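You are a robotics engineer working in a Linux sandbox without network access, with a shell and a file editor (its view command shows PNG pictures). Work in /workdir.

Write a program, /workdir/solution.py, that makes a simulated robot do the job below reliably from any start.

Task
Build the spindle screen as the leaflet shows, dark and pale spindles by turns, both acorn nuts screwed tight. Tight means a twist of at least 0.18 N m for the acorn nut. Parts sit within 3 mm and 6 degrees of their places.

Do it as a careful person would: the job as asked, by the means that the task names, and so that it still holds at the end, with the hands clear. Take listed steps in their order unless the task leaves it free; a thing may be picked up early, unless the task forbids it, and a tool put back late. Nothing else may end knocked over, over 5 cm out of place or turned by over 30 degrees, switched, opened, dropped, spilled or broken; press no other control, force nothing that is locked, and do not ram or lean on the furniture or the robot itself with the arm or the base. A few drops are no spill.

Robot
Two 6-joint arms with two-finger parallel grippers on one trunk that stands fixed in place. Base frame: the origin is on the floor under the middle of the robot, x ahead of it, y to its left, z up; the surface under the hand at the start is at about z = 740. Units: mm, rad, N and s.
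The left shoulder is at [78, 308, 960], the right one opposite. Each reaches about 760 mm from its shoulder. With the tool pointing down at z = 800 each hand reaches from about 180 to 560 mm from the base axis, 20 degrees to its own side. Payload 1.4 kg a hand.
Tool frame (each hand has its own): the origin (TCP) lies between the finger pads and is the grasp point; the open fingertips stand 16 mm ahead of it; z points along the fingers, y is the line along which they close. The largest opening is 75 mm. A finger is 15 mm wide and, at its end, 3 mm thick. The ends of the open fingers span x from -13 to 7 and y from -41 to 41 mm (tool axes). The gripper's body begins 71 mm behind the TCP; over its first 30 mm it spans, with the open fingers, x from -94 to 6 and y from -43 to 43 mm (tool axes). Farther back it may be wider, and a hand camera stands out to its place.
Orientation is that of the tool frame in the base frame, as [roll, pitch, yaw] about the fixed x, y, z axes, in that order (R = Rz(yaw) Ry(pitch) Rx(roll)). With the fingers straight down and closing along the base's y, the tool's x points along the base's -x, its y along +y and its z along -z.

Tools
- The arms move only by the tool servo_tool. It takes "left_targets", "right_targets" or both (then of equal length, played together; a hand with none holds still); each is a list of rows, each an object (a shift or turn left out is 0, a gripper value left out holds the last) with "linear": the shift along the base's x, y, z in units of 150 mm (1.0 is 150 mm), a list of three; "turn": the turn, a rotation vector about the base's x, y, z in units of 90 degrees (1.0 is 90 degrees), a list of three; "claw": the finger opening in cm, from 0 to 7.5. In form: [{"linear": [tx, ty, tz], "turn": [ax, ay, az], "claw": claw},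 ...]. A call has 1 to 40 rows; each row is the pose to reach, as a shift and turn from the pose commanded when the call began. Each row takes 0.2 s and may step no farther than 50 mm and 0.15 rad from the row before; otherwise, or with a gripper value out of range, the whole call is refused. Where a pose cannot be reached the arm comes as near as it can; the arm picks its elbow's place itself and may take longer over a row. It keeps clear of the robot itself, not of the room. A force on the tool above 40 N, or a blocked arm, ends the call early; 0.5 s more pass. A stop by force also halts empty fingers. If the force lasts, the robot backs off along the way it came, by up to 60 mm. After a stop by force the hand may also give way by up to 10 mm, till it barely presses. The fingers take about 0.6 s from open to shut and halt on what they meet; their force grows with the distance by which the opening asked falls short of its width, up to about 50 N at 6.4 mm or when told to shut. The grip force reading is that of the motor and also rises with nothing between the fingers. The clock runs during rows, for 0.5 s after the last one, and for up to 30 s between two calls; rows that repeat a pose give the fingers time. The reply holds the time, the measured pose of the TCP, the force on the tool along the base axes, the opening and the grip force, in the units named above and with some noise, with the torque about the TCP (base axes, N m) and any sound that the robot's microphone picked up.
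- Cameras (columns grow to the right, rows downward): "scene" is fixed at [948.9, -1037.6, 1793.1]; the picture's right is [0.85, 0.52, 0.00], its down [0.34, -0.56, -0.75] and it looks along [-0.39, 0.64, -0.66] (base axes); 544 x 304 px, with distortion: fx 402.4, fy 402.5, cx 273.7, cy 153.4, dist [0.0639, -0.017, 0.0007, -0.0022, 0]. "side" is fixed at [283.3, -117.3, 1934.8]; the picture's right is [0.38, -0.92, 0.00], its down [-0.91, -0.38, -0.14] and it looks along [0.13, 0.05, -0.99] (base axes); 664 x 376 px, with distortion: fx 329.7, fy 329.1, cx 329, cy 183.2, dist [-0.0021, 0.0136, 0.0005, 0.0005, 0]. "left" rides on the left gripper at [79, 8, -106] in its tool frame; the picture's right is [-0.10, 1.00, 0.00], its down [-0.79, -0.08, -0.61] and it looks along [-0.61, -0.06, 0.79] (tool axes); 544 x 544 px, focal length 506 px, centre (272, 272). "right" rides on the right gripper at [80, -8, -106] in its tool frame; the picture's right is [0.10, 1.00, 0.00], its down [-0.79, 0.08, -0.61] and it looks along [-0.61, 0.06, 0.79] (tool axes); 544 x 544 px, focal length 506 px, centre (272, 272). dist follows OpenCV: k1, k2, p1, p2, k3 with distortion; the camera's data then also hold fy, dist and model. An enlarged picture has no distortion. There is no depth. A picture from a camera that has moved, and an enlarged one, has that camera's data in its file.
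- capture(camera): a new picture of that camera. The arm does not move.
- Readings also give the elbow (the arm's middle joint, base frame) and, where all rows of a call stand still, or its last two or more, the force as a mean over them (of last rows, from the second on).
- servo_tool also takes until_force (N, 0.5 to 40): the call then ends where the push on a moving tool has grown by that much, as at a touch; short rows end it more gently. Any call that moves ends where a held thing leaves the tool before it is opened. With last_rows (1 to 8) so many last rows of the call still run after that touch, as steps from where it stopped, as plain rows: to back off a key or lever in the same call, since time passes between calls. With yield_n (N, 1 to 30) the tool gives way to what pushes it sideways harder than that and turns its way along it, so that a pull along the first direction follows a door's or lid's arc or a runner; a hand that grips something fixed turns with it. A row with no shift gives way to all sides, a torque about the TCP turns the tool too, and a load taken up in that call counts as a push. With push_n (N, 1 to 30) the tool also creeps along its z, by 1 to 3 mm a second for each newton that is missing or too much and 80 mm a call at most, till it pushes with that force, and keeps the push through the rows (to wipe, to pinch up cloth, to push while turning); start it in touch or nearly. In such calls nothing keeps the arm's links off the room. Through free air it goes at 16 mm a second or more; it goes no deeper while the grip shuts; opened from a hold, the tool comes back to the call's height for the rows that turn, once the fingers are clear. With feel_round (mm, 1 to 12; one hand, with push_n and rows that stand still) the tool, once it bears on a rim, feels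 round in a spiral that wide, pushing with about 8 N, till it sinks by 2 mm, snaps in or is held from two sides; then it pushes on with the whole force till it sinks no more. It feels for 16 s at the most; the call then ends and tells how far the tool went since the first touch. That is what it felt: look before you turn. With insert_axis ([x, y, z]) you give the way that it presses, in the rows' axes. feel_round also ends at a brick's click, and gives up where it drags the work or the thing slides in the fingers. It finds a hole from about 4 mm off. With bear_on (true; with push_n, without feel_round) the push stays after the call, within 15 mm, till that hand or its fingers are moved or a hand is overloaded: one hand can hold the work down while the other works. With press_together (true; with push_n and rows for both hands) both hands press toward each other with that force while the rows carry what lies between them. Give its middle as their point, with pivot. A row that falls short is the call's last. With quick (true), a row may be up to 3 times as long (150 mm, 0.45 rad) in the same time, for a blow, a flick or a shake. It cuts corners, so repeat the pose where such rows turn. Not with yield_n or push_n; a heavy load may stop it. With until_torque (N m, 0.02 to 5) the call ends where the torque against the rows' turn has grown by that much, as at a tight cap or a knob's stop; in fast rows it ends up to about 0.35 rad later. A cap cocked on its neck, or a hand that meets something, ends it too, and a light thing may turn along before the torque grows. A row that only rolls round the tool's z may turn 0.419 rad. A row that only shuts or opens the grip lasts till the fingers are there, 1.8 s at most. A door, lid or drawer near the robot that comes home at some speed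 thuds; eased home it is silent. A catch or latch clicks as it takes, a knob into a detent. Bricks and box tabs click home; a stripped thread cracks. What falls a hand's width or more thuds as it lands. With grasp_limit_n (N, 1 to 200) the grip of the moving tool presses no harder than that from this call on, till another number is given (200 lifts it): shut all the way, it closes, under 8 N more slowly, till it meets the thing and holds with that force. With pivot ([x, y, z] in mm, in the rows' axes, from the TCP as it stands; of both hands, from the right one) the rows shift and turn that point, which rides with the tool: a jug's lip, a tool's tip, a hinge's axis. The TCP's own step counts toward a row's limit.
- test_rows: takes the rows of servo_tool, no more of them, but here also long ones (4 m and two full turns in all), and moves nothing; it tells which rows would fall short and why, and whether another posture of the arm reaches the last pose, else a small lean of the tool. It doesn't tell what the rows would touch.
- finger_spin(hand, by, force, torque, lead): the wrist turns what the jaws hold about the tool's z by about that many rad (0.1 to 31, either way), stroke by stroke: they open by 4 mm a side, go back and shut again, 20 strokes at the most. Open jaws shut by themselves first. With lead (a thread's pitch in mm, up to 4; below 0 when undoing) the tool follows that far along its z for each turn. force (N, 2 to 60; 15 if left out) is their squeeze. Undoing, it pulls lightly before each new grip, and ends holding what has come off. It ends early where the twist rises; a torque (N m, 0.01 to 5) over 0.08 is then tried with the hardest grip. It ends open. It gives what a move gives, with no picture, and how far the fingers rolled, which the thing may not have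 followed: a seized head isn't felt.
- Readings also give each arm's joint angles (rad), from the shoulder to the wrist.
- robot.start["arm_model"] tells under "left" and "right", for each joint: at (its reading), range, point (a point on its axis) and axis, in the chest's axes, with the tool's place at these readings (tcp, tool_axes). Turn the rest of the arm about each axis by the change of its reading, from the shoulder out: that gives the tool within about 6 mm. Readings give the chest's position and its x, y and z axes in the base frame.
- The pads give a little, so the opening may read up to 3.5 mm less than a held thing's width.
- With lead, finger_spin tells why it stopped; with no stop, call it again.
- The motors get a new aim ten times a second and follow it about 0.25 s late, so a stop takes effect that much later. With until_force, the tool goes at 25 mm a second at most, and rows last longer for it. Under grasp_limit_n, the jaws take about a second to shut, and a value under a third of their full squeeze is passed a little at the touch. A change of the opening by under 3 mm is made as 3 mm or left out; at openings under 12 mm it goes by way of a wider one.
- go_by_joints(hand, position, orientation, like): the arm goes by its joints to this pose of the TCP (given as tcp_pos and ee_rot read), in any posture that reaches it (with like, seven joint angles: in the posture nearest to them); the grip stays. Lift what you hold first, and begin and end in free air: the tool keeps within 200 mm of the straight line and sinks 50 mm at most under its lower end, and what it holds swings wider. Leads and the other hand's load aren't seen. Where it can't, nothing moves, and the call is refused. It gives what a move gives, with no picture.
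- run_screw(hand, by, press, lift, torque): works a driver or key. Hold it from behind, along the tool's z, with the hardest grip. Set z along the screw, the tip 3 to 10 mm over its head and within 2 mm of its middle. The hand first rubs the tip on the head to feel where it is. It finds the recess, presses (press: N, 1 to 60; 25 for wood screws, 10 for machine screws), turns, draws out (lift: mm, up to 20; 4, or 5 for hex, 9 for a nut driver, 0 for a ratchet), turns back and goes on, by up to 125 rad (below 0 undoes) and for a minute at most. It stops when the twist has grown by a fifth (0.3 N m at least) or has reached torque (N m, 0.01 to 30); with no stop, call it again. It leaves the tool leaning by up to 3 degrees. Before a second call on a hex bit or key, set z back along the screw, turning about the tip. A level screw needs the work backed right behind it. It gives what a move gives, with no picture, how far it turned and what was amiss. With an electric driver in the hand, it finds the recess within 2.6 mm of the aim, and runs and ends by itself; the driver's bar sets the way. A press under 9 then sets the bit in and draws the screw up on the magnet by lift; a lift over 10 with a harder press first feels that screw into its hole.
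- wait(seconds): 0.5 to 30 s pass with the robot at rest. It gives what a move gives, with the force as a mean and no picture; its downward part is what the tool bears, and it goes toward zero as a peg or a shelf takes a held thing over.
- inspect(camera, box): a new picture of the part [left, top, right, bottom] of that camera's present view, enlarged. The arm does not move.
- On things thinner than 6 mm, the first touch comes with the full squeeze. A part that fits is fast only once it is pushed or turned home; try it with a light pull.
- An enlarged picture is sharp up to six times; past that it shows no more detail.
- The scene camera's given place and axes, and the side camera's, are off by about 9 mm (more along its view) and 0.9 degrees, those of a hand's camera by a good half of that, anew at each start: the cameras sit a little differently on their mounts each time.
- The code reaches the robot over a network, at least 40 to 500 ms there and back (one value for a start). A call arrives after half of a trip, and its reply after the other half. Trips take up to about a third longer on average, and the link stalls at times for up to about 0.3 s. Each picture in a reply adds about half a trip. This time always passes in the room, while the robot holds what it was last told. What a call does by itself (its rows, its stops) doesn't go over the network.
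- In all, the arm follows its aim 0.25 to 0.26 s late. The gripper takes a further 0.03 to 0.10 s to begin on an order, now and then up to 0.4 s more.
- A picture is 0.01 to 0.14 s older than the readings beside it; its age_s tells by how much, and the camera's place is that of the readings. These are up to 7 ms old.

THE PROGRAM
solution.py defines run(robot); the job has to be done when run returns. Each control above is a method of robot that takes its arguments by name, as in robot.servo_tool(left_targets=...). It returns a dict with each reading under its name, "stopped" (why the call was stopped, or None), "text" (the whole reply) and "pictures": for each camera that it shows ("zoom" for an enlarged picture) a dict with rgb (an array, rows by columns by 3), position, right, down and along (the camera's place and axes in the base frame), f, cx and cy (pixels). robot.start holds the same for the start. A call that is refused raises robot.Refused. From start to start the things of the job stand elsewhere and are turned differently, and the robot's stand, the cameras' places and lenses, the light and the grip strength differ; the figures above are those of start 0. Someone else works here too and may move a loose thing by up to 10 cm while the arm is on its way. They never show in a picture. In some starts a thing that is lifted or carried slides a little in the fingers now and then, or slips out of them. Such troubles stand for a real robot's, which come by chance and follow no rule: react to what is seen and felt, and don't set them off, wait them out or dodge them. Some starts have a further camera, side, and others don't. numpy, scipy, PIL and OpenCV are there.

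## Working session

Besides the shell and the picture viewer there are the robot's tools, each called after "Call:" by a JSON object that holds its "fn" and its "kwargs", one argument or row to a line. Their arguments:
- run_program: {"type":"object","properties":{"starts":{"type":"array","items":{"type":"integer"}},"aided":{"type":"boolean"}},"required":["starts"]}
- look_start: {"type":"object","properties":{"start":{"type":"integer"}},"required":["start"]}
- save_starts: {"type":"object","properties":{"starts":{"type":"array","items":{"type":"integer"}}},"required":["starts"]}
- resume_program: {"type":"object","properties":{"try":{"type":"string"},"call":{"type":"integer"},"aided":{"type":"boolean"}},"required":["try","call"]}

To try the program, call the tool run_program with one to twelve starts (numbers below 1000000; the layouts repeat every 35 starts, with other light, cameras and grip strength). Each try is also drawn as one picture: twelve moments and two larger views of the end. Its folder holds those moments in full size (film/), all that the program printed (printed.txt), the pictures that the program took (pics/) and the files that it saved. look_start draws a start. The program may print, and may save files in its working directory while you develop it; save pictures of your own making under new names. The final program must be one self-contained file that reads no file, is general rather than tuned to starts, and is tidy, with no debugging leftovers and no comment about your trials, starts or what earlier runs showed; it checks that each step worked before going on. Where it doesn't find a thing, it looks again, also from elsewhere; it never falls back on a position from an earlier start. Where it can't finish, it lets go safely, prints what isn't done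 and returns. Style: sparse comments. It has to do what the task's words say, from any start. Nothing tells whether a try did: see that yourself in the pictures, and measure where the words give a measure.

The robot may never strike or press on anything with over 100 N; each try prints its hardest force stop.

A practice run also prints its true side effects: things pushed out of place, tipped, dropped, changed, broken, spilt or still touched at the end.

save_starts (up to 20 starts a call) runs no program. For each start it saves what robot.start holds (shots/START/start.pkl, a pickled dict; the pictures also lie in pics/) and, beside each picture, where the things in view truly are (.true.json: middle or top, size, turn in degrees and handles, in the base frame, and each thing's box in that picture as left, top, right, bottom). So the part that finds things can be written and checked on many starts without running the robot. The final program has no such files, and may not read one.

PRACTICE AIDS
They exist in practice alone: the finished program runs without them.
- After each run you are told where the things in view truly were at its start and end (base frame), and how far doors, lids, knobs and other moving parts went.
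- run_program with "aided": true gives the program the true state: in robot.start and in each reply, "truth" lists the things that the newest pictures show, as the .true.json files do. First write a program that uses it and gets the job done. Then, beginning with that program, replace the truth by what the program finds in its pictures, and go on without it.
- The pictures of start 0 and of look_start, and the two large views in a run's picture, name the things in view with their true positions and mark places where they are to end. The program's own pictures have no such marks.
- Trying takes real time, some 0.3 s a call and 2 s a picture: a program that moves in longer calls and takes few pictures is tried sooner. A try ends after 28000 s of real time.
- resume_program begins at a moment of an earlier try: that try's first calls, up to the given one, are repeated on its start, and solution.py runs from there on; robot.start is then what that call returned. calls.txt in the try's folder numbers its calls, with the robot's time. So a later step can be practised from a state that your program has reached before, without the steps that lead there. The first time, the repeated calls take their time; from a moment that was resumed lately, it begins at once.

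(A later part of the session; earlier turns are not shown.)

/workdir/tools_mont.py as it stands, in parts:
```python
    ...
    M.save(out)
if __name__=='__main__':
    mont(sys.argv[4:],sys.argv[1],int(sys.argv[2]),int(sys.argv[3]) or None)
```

```bash
cd /workdir; cat $(ls -d runs/* | tail -1)/printed.txt
```

```text
/workdir/runs/004_start4 True 2
right [ 100. -100.  -50.] [0. 0. 0.] t 1.9 [366.1, -160.9, 917.8] [-3.133, 0.007, 3.134] [-5.3, -1.6, -0.8] None [] 1.2
time: 1.9
left_tcp_pos: [310.1, 245.8, 966.5]
left_ee_rot: [-3.133, 0.007, 3.136]
left_wrist_force: [-0.5, 0.1, 0.2]
left_moment: [-0.01, 0.02, 0.05]
left_opening: 75.0
left_gripper_force: 0.0
left_joint angles: [0.178, 0.096, 0.0, 1.777, 1.26, 1.564, 0.173]
left_elbow: [105.1, 291.9, 1223.1]
right_tcp_pos: [366.1, -160.9, 917.8]
right_ee_rot: [-3.133, 0.007, 3.134]
right_wrist_force: [-5.3, -1.6, -0.8]
right_moment: [-0.07, 0.05, -0.04]
right_opening: 75.0
right_gripper_force: 0.1
right_joint angles: [0.382, 0.419, 0.0, 1.564, 1.157, 1.581, 0.389]
right_elbow: [177.9, -252.1, 1201.2]
right joints allow a turn about the tool's z of: [1.745, -2.443]
chest position: [-0.1, 0.1, 960.0]
chest axes: [[1.0, 0.0, 0.0], [0.0, 1.0, 0.0], [0.0, 0.0, 1.0]]
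right [0. 0. 0.] [0. 0. 0.] t 3.5 [366.9, -161.2, 917.7] [-3.133, 0.008, -3.14] [-4.5, -1.3, -0.9] None [] 0.8
time: 6.3
left_tcp_pos: [310.1, 245.8, 966.4]
left_ee_rot: [-3.133, 0.007, 3.136]
left_wrist_force: [-0.5, -0.2, 0.2]
left_mean force: [0.4, -0.05, 0.15]
left_moment: [0.0, -0.01, -0.01]
left_opening: 75.0
left_gripper_force: 0.1
left_joint angles: [0.178, 0.096, 0.0, 1.777, 1.26, 1.564, 0.173]
left_elbow: [105.1, 291.9, 1223.1]
right_tcp_pos: [367.2, -161.2, 917.7]
right_ee_rot: [-3.133, 0.008, -
right [2. 0. 0.] [0. 0. 0.] t 7.4 [368.9, -161.4, 917.5] [-3.135, 0.01, -3.14] [-5.1, -1.9, -1.3] None [] 0.8
right [2. 0. 0.] [0. 0. 0.] t 8.3 [371.4, -161.0, 916.9] [-3.135, 0.012, -3.138] [-5.5, -0.3, -0.7] None [] 0.6
right [2. 0. 0.] [0. 0. 0.] t 9.6 [374.0, -160.6, 916.7] [-3.137, 0.014, -3.138] [-5.1, -1.6, -1.5] None [] 0.7
right [2. 0. 0.] [0. 0. 0.] t 10.6 [376.8, -160.4, 917.3] [-3.138, 0.019, -3.138] [-5.4, -1.2, -1.2] None [] 0.6
right [2. 0. 0.] [0. 0. 0.] t 11.5 [379.5, -160.4, 916.8] [-3.138, 0.019, -3.14] [-4.5, -2.1, -1.3] None [] 0.6
right [-2.  0.  0.] [0. 0. 0.] t 12.5 [379.3, -160.4, 917.0] [-3.138, 0.019, -3.138] [0.4, 0.6, 0.3] None [] 0.7
right [-2.  0.  0.] [0. 0. 0.] t 13.4 [375.3, -160.6, 915.4] [-3.135, 0.012, -3.135] [5.1, 1.6, 0.9] None [] 0.5
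right [-2.  0.  0.] [0. 0. 0.] t 14.4 [372.9, -161.4, 914.9] [-3.133, 0.007, -3.135] [5.2, 1.5, 0.2] None [] 0.5
right [-2.  0.  0.] [0. 0. 0.] t 15.4 [370.7, -161.4, 915.8] [-3.133, 0.007, -3.133] [4.7, 1.2, 0.5] None [] 0.5
right [-2.  0.  0.] [0. 0. 0.] t 16.3 [368.2, -162.2, 915.9] [-3.133, 0.004, -3.133] [5.8, 1.1, 0.1] None [] 0.5
right [-2.  0.  0.] [0. 0. 0.] t 17.3 [365.8, -162.4, 915.9] [-3.131, 0.004, -3.129] [5.9, 1.4, 0.6] None [] 0.5
right [-2.  0.  0.] [0. 0. 0.] t 18.3 [363.9, -162.5, 915.8] [-3.131, 0.003, -3.128] [4.7, 0.8, -0.2] None [] 0.7
right [0. 2. 0.] [0. 0. 0.] t 19.2 [363.2, -160.7, 915.9] [-3.133, 0.004, -3.124] [-1.5, -0.3, -1.0] None [] 0.5
right [0. 2. 0.] [0. 0. 0.] t 20.2 [363.6, -159.6, 915.8] [-3.133, 0.005, -3.122] [-1.9, -1.5, -0.5] None [] 0.5
right [0. 2. 0.] [0. 0. 0.] t 21.1 [363.6, -157.2, 916.5] [-3.135, 0.007, -3.123] [-3.4, -2.3, -1.8] None [] 0.5
right [0. 2. 0.] [0. 0. 0.] t 22.1 [364.1, -154.8, 917.5] [-3.134, 0.012, -3.122] [-5.0, -2.9, -0.4] None [] 0.5
right [0. 2. 0.] [0. 0. 0.] t 23.0 [364.8, -152.6, 917.0] [-3.136, 0.012, -3.122] [-5.2, -2.2, -1.3] None [] 0.5
right [ 0. -2.  0.] [0. 0. 0.] t 24.0 [365.0, -153.7, 917.2] [-3.136, 0.013, -3.126] [0.6, 0.2, 0.6] None [] 0.7
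right [ 0. -2.  0.] [0. 0. 0.] t 25.0 [363.5, -155.1, 915.8] [-3.135, 0.007, -3.127] [2.8, 1.5, 1.6] None [] 0.5
right [ 0. -2.  0.] [0. 0. 0.] t 26.0 [364.1, -156.5, 916.0] [-3.133, 0.007, -3.131] [4.8, 2.3, 0.9] None [] 0.5
right [ 0. -2.  0.] [0. 0. 0.] t 26.9 [364.3, -158.4, 916.1] [-3.133, 0.007, -3.136] [5.0, 2.9, 0.3] None [] 0.5
right [ 0. -2.  0.] [0. 0. 0.] t 27.9 [362.9, -161.0, 914.7] [-3.131, 0.004, -3.138] [3.5, 2.9, 1.1] None [] 0.5
right [ 0. -2.  0.] [0. 0. 0.] t 28.9 [363.8, -162.9, 915.6] [-3.133, 0.005, -3.138] [4.9, 2.6, 1.3] None [] 0.5
right [ 0. -2.  0.] [0. 0. 0.] t 29.9 [363.6, -164.5, 915.8] [-3.133, 0.004, -3.138] [3.6, 1.8, 0.6] None [] 0.7
right [0. 0. 2.] [0. 0. 0.] t 30.9 [363.6, -164.7, 916.1] [-3.133, 0.005, -3.138] [0.3, 0.4, -2.1] None [] 0.6
right [0. 0. 2.] [0. 0. 0.] t 31.8 [364.5, -164.2, 917.8] [-3.135, 0.01, -3.138] [0.5, -0.1, -2.4] None [] 0.5
right [0. 0. 2.] [0. 0. 0.] t 32.8 [365.1, -164.6, 919.8] [-3.135, 0.01, -3.138] [0.5, 0.8, -2.3] None [] 0.5
right [0. 0. 2.] [0. 0. 0.] t 33.8 [365.4, -164.4, 921.6] [-3.135, 0.012, -3.138] [-0.6, 0.8, -3.2] None [] 0.5
right [0. 0. 2.] [0. 0. 0.] t 34.8 [365.6, -164.2, 924.2] [-3.136, 0.012, -3.138] [2.8, 1.8, -1.0] None [] 0.5
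right [ 0.  0. -2.] [0. 0. 0.] t 35.7 [365.6, -164.6, 924.2] [-3.136, 0.012, -3.138] [3.2, 1.9, 0.0] None [] 0.7
right [ 0.  0. -2.] [0. 0. 0.] t 36.7 [363.6, -165.2, 922.4] [-3.133, 0.007, -3.136] [2.0, 1.6, 0.7] None [] 0.5
right [ 0.  0. -2.] [0. 0. 0.] t 37.6 [363.5, -165.0, 921.0] [-3.135, 0.007, -3.138] [2.0, 1.0, 0.8] None [] 0.5
right [ 0.  0. -2.] [0. 0. 0.] t 38.6 [364.4, -165.0, 919.6] [-3.135, 0.009, -3.138] [0.8, 0.9, 1.7] None [] 0.5
right [ 0.  0. -2.] [0. 0. 0.] t 39.6 [363.7, -164.6, 918.0] [-3.135, 0.009, -3.136] [0.7, -0.1, 1.1] None [] 0.5
right [ 0.  0. -2.] [0. 0. 0.] t 40.6 [363.8, -165.0, 916.1] [-3.134, 0.011, -3.138] [-0.6, 0.7, 2.6] None [] 0.5
right [ 0.  0. -2.] [0. 0. 0.] t 41.6 [364.4, -164.9, 914.6] [-3.134, 0.011, -3.138] [-0.6, -0.1, 1.2] None [] 0.9
right hand would fall short: row 1 (row 1: joint 4 at its end (1 is at the shoulder); short by 172.0 mm and 0.0 rad; no clear posture reaches the last pose from here)
```

```bash
mkdir -p /workdir/dev; cd /workdir
cat > dev/kin.py <<'E'
import numpy as np
from scipy.spatial.transform import Rotation as Ro

def unit(v):
    v=np.asarray(v,float); return v/np.linalg.norm(v)
def rot(v): return Ro.from_rotvec(v).as_matrix()
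def rotvec(R): return Ro.from_matrix(R).as_rotvec()
def pose(R,p):
    T=np.eye(4); T[:3,:3]=R; T[:3,3]=p; return T
def inv(T): return pose(T[:3,:3].T,-T[:3,:3].T@T[:3,3])
def tool_rot(heading,lean=0.0):
    """fingers down, camera looking along heading; lean swings the fingers forward"""
    return rot([0,0,heading])@rot([0,-lean,0])@np.diag([-1.,1,-1])
J=[0,1,3,4,5,6]
class Kin:
    def __init__(s,start,hand):
        m=start['arm_model'][hand]; c=np.array(start['chest position'])
        s.at=np.array(m['at'])[J]; s.rng=np.array(m['range'])[J]
        s.pt=np.array(m['point'])[J]+c; s.ax=np.array([unit(m['axis'][j]) for j in J])
        U,_,V=np.linalg.svd(np.array(m['tool_axes']).T)
        s.T0=pose(U@V,np.array(m['tcp'])+c)
    def fk(s,q,full=False):
        T=np.eye(4); P=[];A=[]
        for p,a,d in zip(s.pt,s.ax,np.asarray(q)-s.at):
            P.append(T[:3,:3]@p+T[:3,3]);A.append(T[:3,:3]@a)
            R=rot(a*d); T=T@pose(R,p-R@p)
        T=T@s.T0
        if not full: return T
        P=np.array(P);A=np.array(A)
        return T,np.vstack([np.cross(A,T[:3,3]-P).T,A.T]),P
    def ik(s,T,q=None):
        q=np.array(s.at if q is None else q,float)
        for _ in range(60):
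            F,Jc,_P=s.fk(q,True)
            e=np.r_[T[:3,3]-F[:3,3],200*rotvec(T[:3,:3]@F[:3,:3].T)]
            if np.linalg.norm(e)<0.01: break
            Jc[3:]*=200
            d=np.linalg.solve(Jc.T@Jc+4*np.eye(6),Jc.T@e)
            q=np.clip(q+d*min(1,0.4/np.abs(d).max()),s.rng[:,0],s.rng[:,1])
        return q,np.linalg.norm(e)
E
cat > dev/basic.py <<'E'
import numpy as np, pickle, time
from kin import *
class Bot:
    def __init__(s,robot):
        s.r=robot; s.last=dict(robot.start); s.kin={h:Kin(robot.start,h) for h in('left','right')} if 'arm_model' in robot.start else None
        s.cmd={h:s.read(h) for h in('left','right')}; s.log=[]
    def read(s,h): return pose(Ro.from_euler('xyz',s.last[h+'_ee_rot']).as_matrix(),s.last[h+'_tcp_pos'])
    def q(s,h): return np.array(s.last[h+'_joint angles'])[J]
    def go(s,claw=None,speed=45,hold=0,kw={},**tg):
        d={h:(T[:3,3]-s.cmd[h][:3,3],rotvec(T[:3,:3]@s.cmd[h][:3,:3].T)) for h,T in tg.items()}
        n=int(np.ceil(max(max(1,np.linalg.norm(a)/speed,np.linalg.norm(b)/0.14) for a,b in d.values())))
        args={}
        for h,(a,b) in d.items():
            args[h+'_targets']=[dict(linear=list(a*min(k,n)/n/150),turn=list(b*min(k,n)/n/(np.pi/2)),**({} if claw is None else {'claw':claw/10})) for k in range(1,n+1+hold)]
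        r=s.r.servo_tool(**args,**kw); s.last.update(r)
        for h in tg:
            s.cmd[h]=tg[h].copy()
            if r['stopped'] or 'short' in r['text']: print('STOP',r['stopped'],[l for l in r['text'].split('\n') if 'short' in l]); s.cmd[h]=s.read(h)
        return r
    def pic(s,cam,box=None,name=None):
        r=s.r.capture(camera=cam) if box is None else s.r.inspect(camera=cam,box=box)
        p=dict(list(r['pictures'].values())[0]); p['cam']=cam; p['name']=name; p['truth']=r.get('truth')
        p['state']={k:v for k,v in s.last.items() if k.startswith(('left_','right_'))}; p['cmd']={h:T.copy() for h,T in s.cmd.items()}
        s.log.append(p); return p
    def save(s): pickle.dump(s.log,open('log.pkl','wb'))
def campose(p): return pose(np.array([p['right'],p['down'],p['along']]).T,p['position'])
def project(p,X):
    c=(np.asarray(X,float)-p['position'])@np.array([p['right'],p['down'],p['along']]).T
    return c[...,:2]/c[...,2:]*p['f']+[p['cx'],p['cy']]
E
cat > /tmp/a.py <<'E'
import sys; sys.path.insert(0,'/workdir/dev')
from basic import *
s=pickle.load(open('/workdir/shots/0/start.pkl','rb'))
k=Kin(s,'right')
print(k.fk(np.array([0.382, 0.419, 0.0, 1.564, 1.157, 1.581, 0.389])[J])[:3,3],[366.1, -160.9, 917.8])
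for h in('left','right'):
    T=pose(Ro.from_euler('xyz',s[h+'_ee_rot']).as_matrix(),s[h+'_tcp_pos'])
    print((inv(T)@campose(s['pictures'][h])).round(3))
k=Kin(s,'left')
for z in (752,800,890,965,990):
    out=[]
    for lean in (0,15,25,35,45):
        for r in range(700,200,-5):
            q,e=k.ik(pose(tool_rot(0,np.radians(lean)),[60+r,300,z]),[0,1.0,1.9,1,1.57,0])
            if e<0.5: break
        out.append((lean,r,q.round(2)[1:4].tolist()))
    print(z,out)
E
python3 /tmp/a.py
cat > /tmp/b.py <<'E'
import pickle, numpy as np, cv2
from PIL import Image
ims=[]
for i in range(35):
    s=pickle.load(open(f'/workdir/shots/{i}/start.pkl','rb'))
    p=s['pictures']['side']
    X,Y=np.meshgrid(np.arange(1100,50,-5.),np.arange(900,-900,-5.),indexing='ij')
    P=np.stack([X,Y,X*0+740],-1)
    c=(P-p['position'])@np.array([p['right'],p['down'],p['along']]).T
    uv=c[...,:2]/c[...,2:]*p['f']+[p['cx'],p['cy']]
    im=cv2.remap(p['rgb'],uv.astype(np.float32),None,cv2.INTER_LINEAR)
    for x in (200,300,400): im[(1100-x)//5,::3]=255
    im[::3,180]=255
    cv2.putText(im,str(i),(5,25),0,0.8,(255,255,0),2)
    ims.append(im)
Image.fromarray(np.vstack([np.hstack(ims[k*5:k*5+5]) for k in range(7)])).save('/tmp/m.png')
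E
python3 /tmp/b.py
```

```text
[ 365.83834572 -160.96713326  917.33998653] [366.1, -160.9, 917.8]
[[-9.50000e-02 -7.87000e-01 -6.09000e-01  7.87020e+01]
 [ 9.95000e-01 -7.50000e-02 -5.90000e-02  7.49100e+00]
 [ 0.00000e+00 -6.12000e-01  7.91000e-01 -1.06429e+02]
 [ 0.00000e+00  0.00000e+00  0.00000e+00  1.00000e+00]]
[[ 1.00000e-01 -7.86000e-01 -6.10000e-01  8.05620e+01]
 [ 9.95000e-01  7.80000e-02  6.30000e-02 -8.20700e+00]
 [-2.00000e-03 -6.13000e-01  7.90000e-01 -1.05999e+02]
 [ 0.00000e+00  0.00000e+00  0.00000e+00  1.00000e+00]]
752 [(0, 490, [1.44, 0.38, 1.32]), (15, 555, [1.49, 0.26, 1.13]), (25, 595, [1.43, 0.42, 0.86]), (35, 635, [1.44, 0.45, 0.64]), (45, 675, [1.58, 0.24, 0.53])]
800 [(0, 485, [1.36, 0.36, 1.43]), (15, 545, [1.28, 0.49, 1.1]), (25, 590, [1.33, 0.42, 0.95]), (35, 630, [1.32, 0.5, 0.71]), (45, 670, [1.38, 0.47, 0.51])]
890 [(0, 455, [1.06, 0.59, 1.49]), (15, 525, [1.17, 0.35, 1.36]), (25, 570, [1.21, 0.31, 1.19]), (35, 615, [1.26, 0.27, 1.0]), (45, 655, [1.21, 0.46, 0.69])]
965 [(0, 400, [0.73, 0.88, 1.53]), (15, 490, [0.98, 0.41, 1.49]), (25, 535, [0.98, 0.44, 1.28]), (35, 585, [1.08, 0.31, 1.14]), (45, 630, [1.07, 0.41, 0.87])]
990 [(0, 370, [0.59, 1.02, 1.53]), (15, 470, [0.85, 0.55, 1.48]), (25, 520, [0.91, 0.46, 1.33]), (35, 570, [0.97, 0.41, 1.14]), (45, 620, [1.07, 0.31, 0.97])]
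```

View /tmp/m.png

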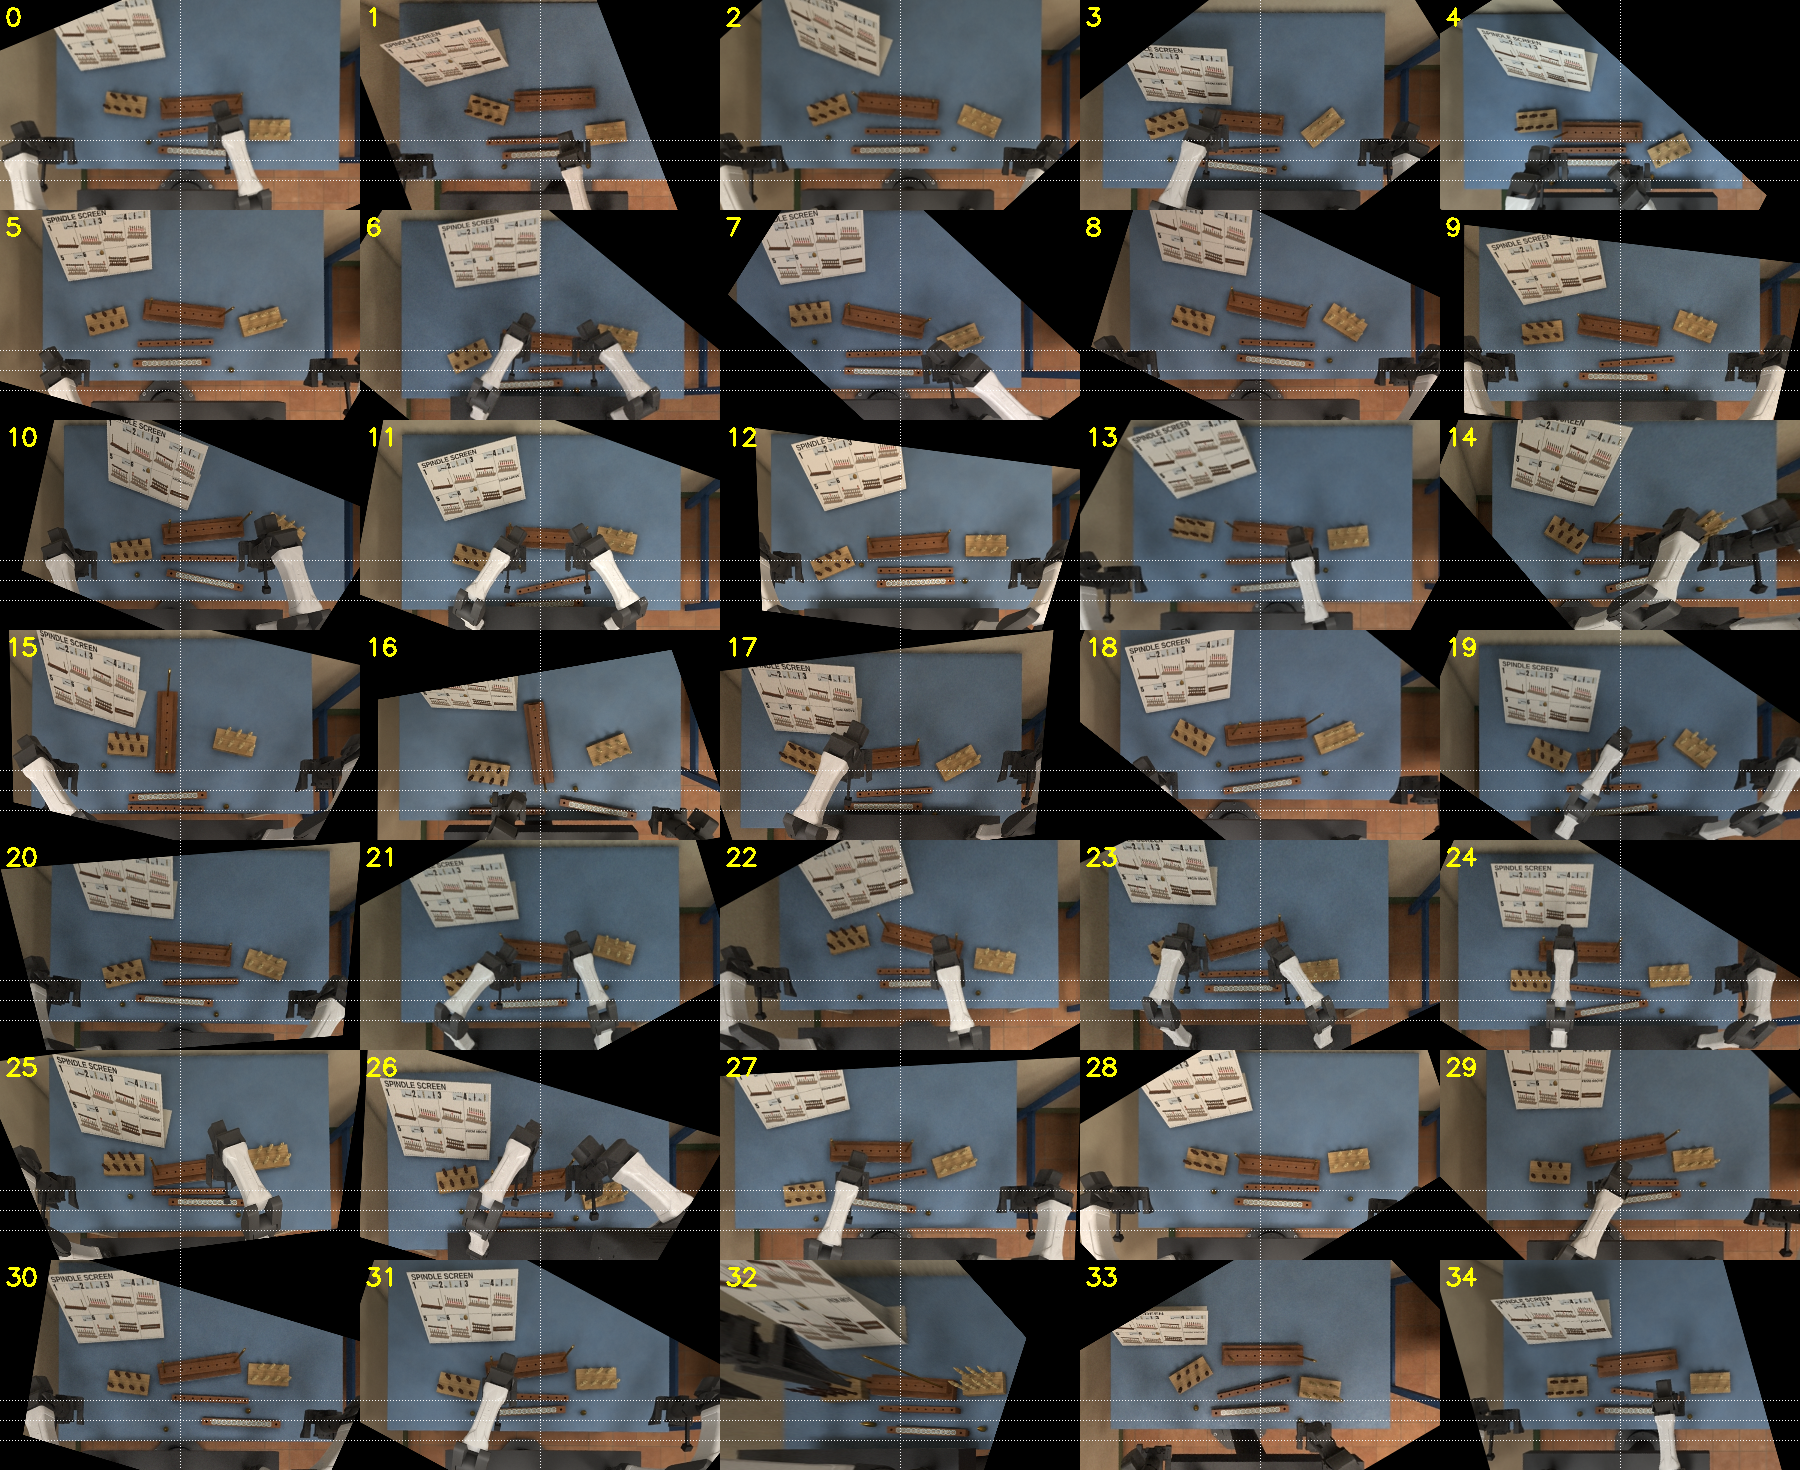

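```bash
cd /workdir
cat > solution.py <<'E'
import sys; sys.path.insert(0,'/workdir/dev')
from basic import *
def run(robot):
    b=Bot(robot); tr=robot.start['truth']
    g=lambda n:[np.array(t['centre']) for t in tr if t['name']==n]
    def zoom(h,X,size,name):
        p=b.pic(h,name=name)
        u=project(p,X); box=[int(u[0]-size/2),int(u[1]-size/2)]; box=[int(np.clip(v,0,544-size)) for v in box]
        b.pic(h,box+[box[0]+size,box[1]+size],name+'_z')
        print(name,[(t['name'],t['centre']) for t in p['truth'] if 'spindle' not in t['name']])
    def look(h,X,heading,lean,dist):
        R=tool_rot(heading,lean); C=np.array([79,8 if h=='left' else -8,-106.]); d=np.array([-.5,0,.866])
        return pose(R,X-R@(C+d*dist))
    t0=time.time()
    D=np.mean(g('ball spindle'),0); P=np.mean(g('bobbin spindle'),0); PL=g('screen plinth')[0]
    b.go(left=pose(tool_rot(0,0.6),[330,D[1],960]),right=pose(tool_rot(0,0.6),[330,P[1],960]))
    zoom('left',D,200,'d0'); zoom('right',P,200,'p0')
    for k,(hd,ln,ds) in enumerate([(0,0.0,280),(0.3,0.4,260),(-0.3,0.7,260)]):
        b.go(left=look('left',D,hd,ln,ds),right=look('right',P,-hd,ln,ds))
        zoom('left',D,200,'d%d'%(k+1)); zoom('right',P,200,'p%d'%(k+1))
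    b.go(left=pose(tool_rot(0,0.3),[330,350,1000]),right=pose(tool_rot(0,0.3),[330,-350,1000]))
    for k,(dy,ln) in enumerate([(170,0.0),(170,0.3),(60,0.3)]):
        b.go(left=pose(tool_rot(0,ln),[300,PL[1]+dy,1000]))
        zoom('left',np.r_[PL[0],PL[1]+dy,770],200,'pl%d'%k)
    b.go(left=pose(tool_rot(0,0.9),[PL[0]-60,PL[1]+170,990]))
    zoom('left',np.r_[PL[0],PL[1]+170,940],140,'rod')
    b.go(left=pose(tool_rot(0,0.3),[330,350,1000]))
    b.go(right=pose(tool_rot(0.3,0.0),[280,-150,900]))
    zoom('right',np.r_[300,-150,750],200,'nut')
    b.save(); print(time.time()-t0, time.time())
E
```

```text
(no output)
```

Call:
{"fn": "run_program", "kwargs": {
  "starts": [4,12,3],
  "aided": true
}}

```text
start 4: the program ran to its end; ended at 27 s after 37 calls; force stops 0; side effects: none; picture: runs/005_start4/film.png
truly, at the start (base frame, mm): screen plinth middle [444.0, 98.0, 843.0], turned -91.0 degrees; bobbin spindle middle [294.0, -179.0, 789.0], turned -64.0 degrees; ball spindle middle [470.0, 443.0, 789.0], turned -85.0 degrees; bobbin spindle middle [315.0, -224.0, 789.0], turned -64.0 degrees; ball spindle middle [465.0, 492.0, 789.0], turned -85.0 degrees; ball spindle middle [474.0, 393.0, 789.0], turned -85.0 degrees; bobbin spindle middle [337.0, -269.0, 789.0], turned -64.0 degrees; ball spindle middle [479.0, 343.0, 789.0], turned -85.0 degrees; bobbin spindle middle [359.0, -314.0, 789.0], turned -64.0 degrees; ball spindle middle [522.0, 472.0, 789.0], turned -85.0 degrees; ball spindle middle [527.0, 423.0, 789.0], turned -85.0 degrees; bobbin spindle middle [376.0, -223.0, 789.0], turned -64.0 degrees; ball spindle middle [531.0, 373.0, 789.0], turned -85.0 degrees; bobbin spindle middle [397.0, -268.0, 789.0],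 turned -64.0 degrees; pierced rail middle [355.0, 165.0, 751.0], turned -90.0 degrees; inlaid rail middle [294.0, 149.0, 751.0], turned -90.0 degrees
truly, at the end (base frame, mm): screen plinth middle [444.0, 98.0, 843.0], turned -91.0 degrees; bobbin spindle middle [294.0, -179.0, 789.0], turned -64.0 degrees; ball spindle middle [470.0, 443.0, 789.0], turned -85.0 degrees; bobbin spindle middle [315.0, -224.0, 789.0], turned -64.0 degrees; ball spindle middle [465.0, 492.0, 789.0], turned -85.0 degrees; ball spindle middle [474.0, 393.0, 789.0], turned -85.0 degrees; bobbin spindle middle [337.0, -269.0, 789.0], turned -64.0 degrees; ball spindle middle [479.0, 343.0, 789.0], turned -85.0 degrees; bobbin spindle middle [359.0, -314.0, 789.0], turned -64.0 degrees; ball spindle middle [522.0, 472.0, 789.0], turned -85.0 degrees; ball spindle middle [527.0, 423.0, 789.0], turned -85.0 degrees; bobbin spindle middle [376.0, -223.0, 789.0], turned -64.0 degrees; ball spindle middle [531.0, 373.0, 789.0], turned -85.0 degrees; bobbin spindle middle [397.0, -268.0, 789.0], turned -64.0 degrees; pierced rail middle [355.0, 165.0, 751.0], turned -90.0 degrees; inlaid rail middle [294.0, 149.0, 751.0], turned -90.0 degrees
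d0 [('screen plinth', [444.0, 98.0, 843.0]), ('pierced rail', [355.0, 165.0, 751.0]), ('inlaid rail', [294.0, 149.0, 751.0])]
p0 [('screen plinth', [444.0, 98.0, 843.0]), ('pierced rail', [355.0, 165.0, 751.0]), ('inlaid rail', [294.0, 149.0, 751.0])]
d1 [('screen plinth', [444.0, 98.0, 843.0]), ('pierced rail', [355.0, 165.0, 751.0]), ('inlaid rail', [294.0, 149.0, 751.0])]
p1 [('screen plinth', [444.0, 98.0, 843.0]), ('pierced rail', [355.0, 165.0, 751.0]), ('inlaid rail', [294.0, 149.0, 751.0])]
d2 [('screen plinth', [444.0, 98.0, 843.0]), ('pierced rail', [355.0, 165.0, 751.0]), ('inlaid rail', [294.0, 149.0, 751.0])]
p2 [('screen plinth', [444.0, 98.0, 843.0]), ('pierced rail', [355.0, 165.0, 751.0]), ('inlaid rail', [294.0, 149.0, 751.0])]
STOP None ["right hand out of reach, approached as far as the arm can: row 3 (row 3: the arm would meet the robot's body; short by 11.0 mm and 0.105 rad)"]
STOP None ["right hand out of reach, approached as far as the arm can: row 3 (row 3: the arm would meet the robot's body; short by 11.0 mm and 0.105 rad)"]
d3 [('screen plinth', [444.0, 98.0, 843.0]), ('pierced rail', [355.0, 165.0, 751.0]), ('inlaid rail', [294.0, 149.0, 751.0])]
p3 [('screen plinth', [444.0, 98.0, 843.0]), ('pierced rail', [355.0, 165.0, 751.0]), ('inlaid rail', [294.0, 149.0, 751.0])]
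STOP None ["right hand out of reach, approached as far as the arm can: row 1 (row 1: the arm would meet the robot's body; short by 39.0 mm and 0.052 rad)"]
STOP None ["right hand out of reach, approached as far as the arm can: row 1 (row 1: the arm would meet the robot's body; short by 39.0 mm and 0.052 rad)"]
pl0 [('screen plinth', [444.0, 98.0, 843.0]), ('pierced rail', [355.0, 165.0, 751.0]), ('inlaid rail', [294.0, 149.0, 751.0])]
pl1 [('screen plinth', [444.0, 98.0, 843.0]), ('pierced rail', [355.0, 165.0, 751.0]), ('inlaid rail', [294.0, 149.0, 751.0])]
pl2 [('screen plinth', [444.0, 98.0, 843.0]), ('pierced rail', [355.0, 165.0, 751.0]), ('inlaid rail', [294.0, 149.0, 751.0])]
rod [('screen plinth', [444.0, 98.0, 843.0]), ('pierced rail', [355.0, 165.0, 751.0]), ('inlaid rail', [294.0, 149.0, 751.0])]
nut [('screen plinth', [444.0, 98.0, 843.0]), ('pierced rail', [355.0, 165.0, 751.0]), ('inlaid rail', [294.0, 149.0, 751.0])]
24.89933967590332 1798549865.7473805

start 12: the program ran to its end; ended at 19 s after 37 calls; force stops 0; side effects: none; picture: runs/005_start12/film.png
truly, at the start (base frame, mm): screen plinth middle [470.0, -32.0, 843.0], turned -86.0 degrees; bobbin spindle middle [440.0, -338.0, 789.0], turned -90.0 degrees; ball spindle middle [349.0, 348.0, 789.0], turned -67.0 degrees; bobbin spindle middle [440.0, -388.0, 789.0], turned -90.0 degrees; ball spindle middle [329.0, 394.0, 789.0], turned -67.0 degrees; ball spindle middle [369.0, 302.0, 789.0], turned -67.0 degrees; bobbin spindle middle [441.0, -438.0, 789.0], turned -90.0 degrees; ball spindle middle [388.0, 256.0, 789.0], turned -67.0 degrees; bobbin spindle middle [441.0, -488.0, 789.0], turned -90.0 degrees; ball spindle middle [390.0, 393.0, 789.0],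 turned -67.0 degrees; ball spindle middle [409.0, 347.0, 789.0], turned -67.0 degrees; bobbin spindle middle [495.0, -413.0, 789.0], turned -90.0 degrees; ball spindle middle [429.0, 301.0, 789.0], turned -67.0 degrees; bobbin spindle middle [496.0, -463.0, 789.0], turned -90.0 degrees; pierced rail middle [346.0, -68.0, 751.0], turned -90.0 degrees; inlaid rail middle [288.0, -70.0, 751.0], turned -88.0 degrees
truly, at the end (base frame, mm): screen plinth middle [470.0, -32.0, 843.0], turned -86.0 degrees; bobbin spindle middle [440.0, -338.0, 789.0], turned -90.0 degrees; ball spindle middle [349.0, 348.0, 789.0], turned -67.0 degrees; bobbin spindle middle [440.0, -388.0, 789.0], turned -90.0 degrees; ball spindle middle [329.0, 394.0, 789.0], turned -67.0 degrees; ball spindle middle [369.0, 302.0, 789.0], turned -67.0 degrees; bobbin spindle middle [441.0, -438.0, 789.0], turned -90.0 degrees; ball spindle middle [388.0, 256.0, 789.0], turned -67.0 degrees; bobbin spindle middle [441.0, -488.0, 789.0], turned -90.0 degrees; ball spindle middle [390.0, 393.0, 789.0], turned -67.0 degrees; ball spindle middle [409.0, 347.0, 789.0], turned -67.0 degrees; bobbin spindle middle [495.0, -413.0, 789.0], turned -90.0 degrees; ball spindle middle [429.0, 301.0, 789.0], turned -67.0 degrees; bobbin spindle middle [496.0, -463.0, 789.0], turned -90.0 degrees; pierced rail middle [346.0, -68.0, 751.0], turned -90.0 degrees; inlaid rail middle [288.0, -70.0, 751.0], turned -88.0 degrees
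d0 [('screen plinth', [470.0, -32.0, 843.0]), ('pierced rail', [346.0, -68.0, 751.0]), ('inlaid rail', [288.0, -70.0, 751.0])]
p0 [('screen plinth', [470.0, -32.0, 843.0]), ('pierced rail', [346.0, -68.0, 751.0]), ('inlaid rail', [288.0, -70.0, 751.0])]
d1 [('screen plinth', [470.0, -32.0, 843.0]), ('pierced rail', [346.0, -68.0, 751.0]), ('inlaid rail', [288.0, -70.0, 751.0])]
p1 [('screen plinth', [470.0, -32.0, 843.0]), ('pierced rail', [346.0, -68.0, 751.0]), ('inlaid rail', [288.0, -70.0, 751.0])]
d2 [('screen plinth', [470.0, -32.0, 843.0]), ('pierced rail', [346.0, -68.0, 751.0]), ('inlaid rail', [288.0, -70.0, 751.0])]
p2 [('screen plinth', [470.0, -32.0, 843.0]), ('pierced rail', [346.0, -68.0, 751.0]), ('inlaid rail', [288.0, -70.0, 751.0])]
d3 [('screen plinth', [470.0, -32.0, 843.0]), ('pierced rail', [346.0, -68.0, 751.0]), ('inlaid rail', [288.0, -70.0, 751.0])]
p3 [('screen plinth', [470.0, -32.0, 843.0]), ('pierced rail', [346.0, -68.0, 751.0]), ('inlaid rail', [288.0, -70.0, 751.0])]
pl0 [('screen plinth', [470.0, -32.0, 843.0]), ('pierced rail', [346.0, -68.0, 751.0]), ('inlaid rail', [288.0, -70.0, 751.0])]
pl1 [('screen plinth', [470.0, -32.0, 843.0]), ('pierced rail', [346.0, -68.0, 751.0]), ('inlaid rail', [288.0, -70.0, 751.0])]
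pl2 [('screen plinth', [470.0, -32.0, 843.0]), ('pierced rail', [346.0, -68.0, 751.0]), ('inlaid rail', [288.0, -70.0, 751.0])]
rod [('screen plinth', [470.0, -32.0, 843.0]), ('pierced rail', [346.0, -68.0, 751.0]), ('inlaid rail', [288.0, -70.0, 751.0])]
nut [('screen plinth', [470.0, -32.0, 843.0]), ('pierced rail', [346.0, -68.0, 751.0]), ('inlaid rail', [288.0, -70.0, 751.0])]
19.766709327697754 1798549860.5846972

start 3: the program ran to its end; ended at 39 s after 37 calls; force stops 0; side effects: none; picture: runs/005_start3/film.png
truly, at the start (base frame, mm): screen plinth middle [488.0, 99.0, 843.0], turned -95.0 degrees; bobbin spindle middle [392.0, -252.0, 789.0], turned -51.0 degrees; ball spindle middle [441.0, 488.0, 789.0], turned -73.0 degrees; bobbin spindle middle [424.0, -291.0, 789.0], turned -51.0 degrees; ball spindle middle [427.0, 535.0, 789.0], turned -73.0 degrees; ball spindle middle [456.0, 440.0, 789.0], turned -73.0 degrees; bobbin spindle middle [455.0, -330.0, 789.0], turned -51.0 degrees; ball spindle middle [471.0, 392.0, 789.0], turned -73.0 degrees; bobbin spindle middle [487.0, -369.0, 789.0], turned -51.0 degrees; ball spindle middle [487.0, 528.0, 789.0], turned -73.0 degrees; ball spindle middle [501.0, 480.0, 789.0], turned -73.0 degrees; bobbin spindle middle [482.0, -276.0, 789.0], turned -51.0 degrees; ball spindle middle [516.0, 432.0, 789.0], turned -73.0 degrees; bobbin spindle middle [514.0, -314.0, 789.0], turned -51.0 degrees; pierced rail middle [343.0, 102.0, 751.0], turned -87.0 degrees; inlaid rail middle [265.0, 122.0, 751.0], turned -96.0 degrees
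truly, at the end (base frame, mm): screen plinth middle [488.0, 99.0, 843.0], turned -95.0 degrees; bobbin spindle middle [392.0, -252.0, 789.0], turned -51.0 degrees; ball spindle middle [441.0, 488.0, 789.0], turned -73.0 degrees; bobbin spindle middle [424.0, -291.0, 789.0], turned -51.0 degrees; ball spindle middle [427.0, 535.0, 789.0], turned -73.0 degrees; ball spindle middle [456.0, 440.0, 789.0], turned -73.0 degrees; bobbin spindle middle [455.0, -330.0, 789.0], turned -51.0 degrees; ball spindle middle [471.0, 392.0, 789.0], turned -73.0 degrees; bobbin spindle middle [487.0, -369.0, 789.0], turned -51.0 degrees; ball spindle middle [487.0, 528.0, 789.0], turned -73.0 degrees; ball spindle middle [501.0, 480.0, 789.0], turned -73.0 degrees; bobbin spindle middle [482.0, -276.0, 789.0], turned -51.0 degrees; ball spindle middle [516.0, 432.0, 789.0], turned -73.0 degrees; bobbin spindle middle [514.0, -314.0, 789.0], turned -51.0 degrees; pierced rail middle [343.0, 102.0, 751.0], turned -87.0 degrees; inlaid rail middle [265.0, 122.0, 751.0], turned -96.0 degrees
d0 [('screen plinth', [488.0, 99.0, 843.0]), ('pierced rail', [343.0, 102.0, 751.0]), ('inlaid rail', [265.0, 122.0, 751.0])]
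p0 [('screen plinth', [488.0, 99.0, 843.0]), ('pierced rail', [343.0, 102.0, 751.0]), ('inlaid rail', [265.0, 122.0, 751.0])]
d1 [('screen plinth', [488.0, 99.0, 843.0]), ('pierced rail', [343.0, 102.0, 751.0]), ('inlaid rail', [265.0, 122.0, 751.0])]
p1 [('screen plinth', [488.0, 99.0, 843.0]), ('pierced rail', [343.0, 102.0, 751.0]), ('inlaid rail', [265.0, 122.0, 751.0])]
d2 [('screen plinth', [488.0, 99.0, 843.0]), ('pierced rail', [343.0, 102.0, 751.0]), ('inlaid rail', [265.0, 122.0, 751.0])]
p2 [('screen plinth', [488.0, 99.0, 843.0]), ('pierced rail', [343.0, 102.0, 751.0]), ('inlaid rail', [265.0, 122.0, 751.0])]
d3 [('screen plinth', [488.0, 99.0, 843.0]), ('pierced rail', [343.0, 102.0, 751.0]), ('inlaid rail', [265.0, 122.0, 751.0])]
p3 [('screen plinth', [488.0, 99.0, 843.0]), ('pierced rail', [343.0, 102.0, 751.0]), ('inlaid rail', [265.0, 122.0, 751.0])]
pl0 [('screen plinth', [488.0, 99.0, 843.0]), ('pierced rail', [343.0, 102.0, 751.0]), ('inlaid rail', [265.0, 122.0, 751.0])]
pl1 [('screen plinth', [488.0, 99.0, 843.0]), ('pierced rail', [343.0, 102.0, 751.0]), ('inlaid rail', [265.0, 122.0, 751.0])]
pl2 [('screen plinth', [488.0, 99.0, 843.0]), ('pierced rail', [343.0, 102.0, 751.0]), ('inlaid rail', [265.0, 122.0, 751.0])]
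rod [('screen plinth', [488.0, 99.0, 843.0]), ('pierced rail', [343.0, 102.0, 751.0]), ('inlaid rail', [265.0, 122.0, 751.0])]
nut [('screen plinth', [488.0, 99.0, 843.0]), ('pierced rail', [343.0, 102.0, 751.0]), ('inlaid rail', [265.0, 122.0, 751.0])]
31.154780387878418 1798549872.0602527
```

```bash
cd /workdir; for d in $(ls -d runs/* | tail -3); do echo $d; cut -c1-250 $d/printed.txt; done
```

```text
runs/005_start12
d0 [('screen plinth', [470.0, -32.0, 843.0]), ('pierced rail', [346.0, -68.0, 751.0]), ('inlaid rail', [288.0, -70.0, 751.0])]
p0 [('screen plinth', [470.0, -32.0, 843.0]), ('pierced rail', [346.0, -68.0, 751.0]), ('inlaid rail', [288.0, -70.0, 751.0])]
d1 [('screen plinth', [470.0, -32.0, 843.0]), ('pierced rail', [346.0, -68.0, 751.0]), ('inlaid rail', [288.0, -70.0, 751.0])]
p1 [('screen plinth', [470.0, -32.0, 843.0]), ('pierced rail', [346.0, -68.0, 751.0]), ('inlaid rail', [288.0, -70.0, 751.0])]
d2 [('screen plinth', [470.0, -32.0, 843.0]), ('pierced rail', [346.0, -68.0, 751.0]), ('inlaid rail', [288.0, -70.0, 751.0])]
p2 [('screen plinth', [470.0, -32.0, 843.0]), ('pierced rail', [346.0, -68.0, 751.0]), ('inlaid rail', [288.0, -70.0, 751.0])]
d3 [('screen plinth', [470.0, -32.0, 843.0]), ('pierced rail', [346.0, -68.0, 751.0]), ('inlaid rail', [288.0, -70.0, 751.0])]
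p3 [('screen plinth', [470.0, -32.0, 843.0]), ('pierced rail', [346.0, -68.0, 751.0]), ('inlaid rail', [288.0, -70.0, 751.0])]
pl0 [('screen plinth', [470.0, -32.0, 843.0]), ('pierced rail', [346.0, -68.0, 751.0]), ('inlaid rail', [288.0, -70.0, 751.0])]
pl1 [('screen plinth', [470.0, -32.0, 843.0]), ('pierced rail', [346.0, -68.0, 751.0]), ('inlaid rail', [288.0, -70.0, 751.0])]
pl2 [('screen plinth', [470.0, -32.0, 843.0]), ('pierced rail', [346.0, -68.0, 751.0]), ('inlaid rail', [288.0, -70.0, 751.0])]
rod [('screen plinth', [470.0, -32.0, 843.0]), ('pierced rail', [346.0, -68.0, 751.0]), ('inlaid rail', [288.0, -70.0, 751.0])]
nut [('screen plinth', [470.0, -32.0, 843.0]), ('pierced rail', [346.0, -68.0, 751.0]), ('inlaid rail', [288.0, -70.0, 751.0])]
19.766709327697754 1798549860.5846972
runs/005_start3
d0 [('screen plinth', [488.0, 99.0, 843.0]), ('pierced rail', [343.0, 102.0, 751.0]), ('inlaid rail', [265.0, 122.0, 751.0])]
p0 [('screen plinth', [488.0, 99.0, 843.0]), ('pierced rail', [343.0, 102.0, 751.0]), ('inlaid rail', [265.0, 122.0, 751.0])]
d1 [('screen plinth', [488.0, 99.0, 843.0]), ('pierced rail', [343.0, 102.0, 751.0]), ('inlaid rail', [265.0, 122.0, 751.0])]
p1 [('screen plinth', [488.0, 99.0, 843.0]), ('pierced rail', [343.0, 102.0, 751.0]), ('inlaid rail', [265.0, 122.0, 751.0])]
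d2 [('screen plinth', [488.0, 99.0, 843.0]), ('pierced rail', [343.0, 102.0, 751.0]), ('inlaid rail', [265.0, 122.0, 751.0])]
p2 [('screen plinth', [488.0, 99.0, 843.0]), ('pierced rail', [343.0, 102.0, 751.0]), ('inlaid rail', [265.0, 122.0, 751.0])]
d3 [('screen plinth', [488.0, 99.0, 843.0]), ('pierced rail', [343.0, 102.0, 751.0]), ('inlaid rail', [265.0, 122.0, 751.0])]
p3 [('screen plinth', [488.0, 99.0, 843.0]), ('pierced rail', [343.0, 102.0, 751.0]), ('inlaid rail', [265.0, 122.0, 751.0])]
pl0 [('screen plinth', [488.0, 99.0, 843.0]), ('pierced rail', [343.0, 102.0, 751.0]), ('inlaid rail', [265.0, 122.0, 751.0])]
pl1 [('screen plinth', [488.0, 99.0, 843.0]), ('pierced rail', [343.0, 102.0, 751.0]), ('inlaid rail', [265.0, 122.0, 751.0])]
pl2 [('screen plinth', [488.0, 99.0, 843.0]), ('pierced rail', [343.0, 102.0, 751.0]), ('inlaid rail', [265.0, 122.0, 751.0])]
rod [('screen plinth', [488.0, 99.0, 843.0]), ('pierced rail', [343.0, 102.0, 751.0]), ('inlaid rail', [265.0, 122.0, 751.0])]
nut [('screen plinth', [488.0, 99.0, 843.0]), ('pierced rail', [343.0, 102.0, 751.0]), ('inlaid rail', [265.0, 122.0, 751.0])]
31.154780387878418 1798549872.0602527
runs/005_start4
d0 [('screen plinth', [444.0, 98.0, 843.0]), ('pierced rail', [355.0, 165.0, 751.0]), ('inlaid rail', [294.0, 149.0, 751.0])]
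p0 [('screen plinth', [444.0, 98.0, 843.0]), ('pierced rail', [355.0, 165.0, 751.0]), ('inlaid rail', [294.0, 149.0, 751.0])]
d1 [('screen plinth', [444.0, 98.0, 843.0]), ('pierced rail', [355.0, 165.0, 751.0]), ('inlaid rail', [294.0, 149.0, 751.0])]
p1 [('screen plinth', [444.0, 98.0, 843.0]), ('pierced rail', [355.0, 165.0, 751.0]), ('inlaid rail', [294.0, 149.0, 751.0])]
d2 [('screen plinth', [444.0, 98.0, 843.0]), ('pierced rail', [355.0, 165.0, 751.0]), ('inlaid rail', [294.0, 149.0, 751.0])]
p2 [('screen plinth', [444.0, 98.0, 843.0]), ('pierced rail', [355.0, 165.0, 751.0]), ('inlaid rail', [294.0, 149.0, 751.0])]
STOP None ["right hand out of reach, approached as far as the arm can: row 3 (row 3: the arm would meet the robot's body; short by 11.0 mm and 0.105 rad)"]
STOP None ["right hand out of reach, approached as far as the arm can: row 3 (row 3: the arm would meet the robot's body; short by 11.0 mm and 0.105 rad)"]
d3 [('screen plinth', [444.0, 98.0, 843.0]), ('pierced rail', [355.0, 165.0, 751.0]), ('inlaid rail', [294.0, 149.0, 751.0])]
p3 [('screen plinth', [444.0, 98.0, 843.0]), ('pierced rail', [355.0, 165.0, 751.0]), ('inlaid rail', [294.0, 149.0, 751.0])]
STOP None ["right hand out of reach, approached as far as the arm can: row 1 (row 1: the arm would meet the robot's body; short by 39.0 mm and 0.052 rad)"]
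STOP None ["right hand out of reach, approached as far as the arm can: row 1 (row 1: the arm would meet the robot's body; short by 39.0 mm and 0.052 rad)"]
pl0 [('screen plinth', [444.0, 98.0, 843.0]), ('pierced rail', [355.0, 165.0, 751.0]), ('inlaid rail', [294.0, 149.0, 751.0])]
pl1 [('screen plinth', [444.0, 98.0, 843.0]), ('pierced rail', [355.0, 165.0, 751.0]), ('inlaid rail', [294.0, 149.0, 751.0])]
pl2 [('screen plinth', [444.0, 98.0, 843.0]), ('pierced rail', [355.0, 165.0, 751.0]), ('inlaid rail', [294.0, 149.0, 751.0])]
rod [('screen plinth', [444.0, 98.0, 843.0]), ('pierced rail', [355.0, 165.0, 751.0]), ('inlaid rail', [294.0, 149.0, 751.0])]
nut [('screen plinth', [444.0, 98.0, 843.0]), ('pierced rail', [355.0, 165.0, 751.0]), ('inlaid rail', [294.0, 149.0, 751.0])]
24.89933967590332 1798549865.7473805
```

```bash
cd /workdir
cat > dev/show.py <<'E'
import sys,pickle,numpy as np,cv2
from PIL import Image
def sheet(ims,out='/tmp/m.png',cols=4,w=None):
    if w: ims=[cv2.resize(i,(w,int(i.shape[0]*w/i.shape[1])),interpolation=cv2.INTER_AREA if w<i.shape[1] else cv2.INTER_CUBIC) for i in ims]
    H=max(i.shape[0] for i in ims);W=max(i.shape[1] for i in ims); cols=min(cols,len(ims))
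    M=np.zeros((H*((len(ims)+cols-1)//cols),W*cols,3),np.uint8)
    for k,i in enumerate(ims): M[k//cols*H:k//cols*H+i.shape[0],k%cols*W:k%cols*W+i.shape[1]]=i
    Image.fromarray(M).save(out)
def lab(im,t,gamma=0.75):
    im=(255*(im/255.)**gamma).astype(np.uint8); cv2.putText(im,str(t),(4,18),0,0.6,(255,255,0),1); return im
if __name__=='__main__':
    L=pickle.load(open(sys.argv[1]+'/log.pkl','rb')); names=sys.argv[4:]
    sheet([lab(p['rgb'],p['name']) for n in names for p in L if p['name']==n] if names else [lab(p['rgb'],p['name']) for p in L],cols=int(sys.argv[2]),w=int(sys.argv[3]))
E
python3 dev/show.py runs/005_start3 4 480 d1 d2 d3 d3_z p1 p2 p3 p3_z pl0 pl1_z rod_z nut
```

```text
(no output)
```

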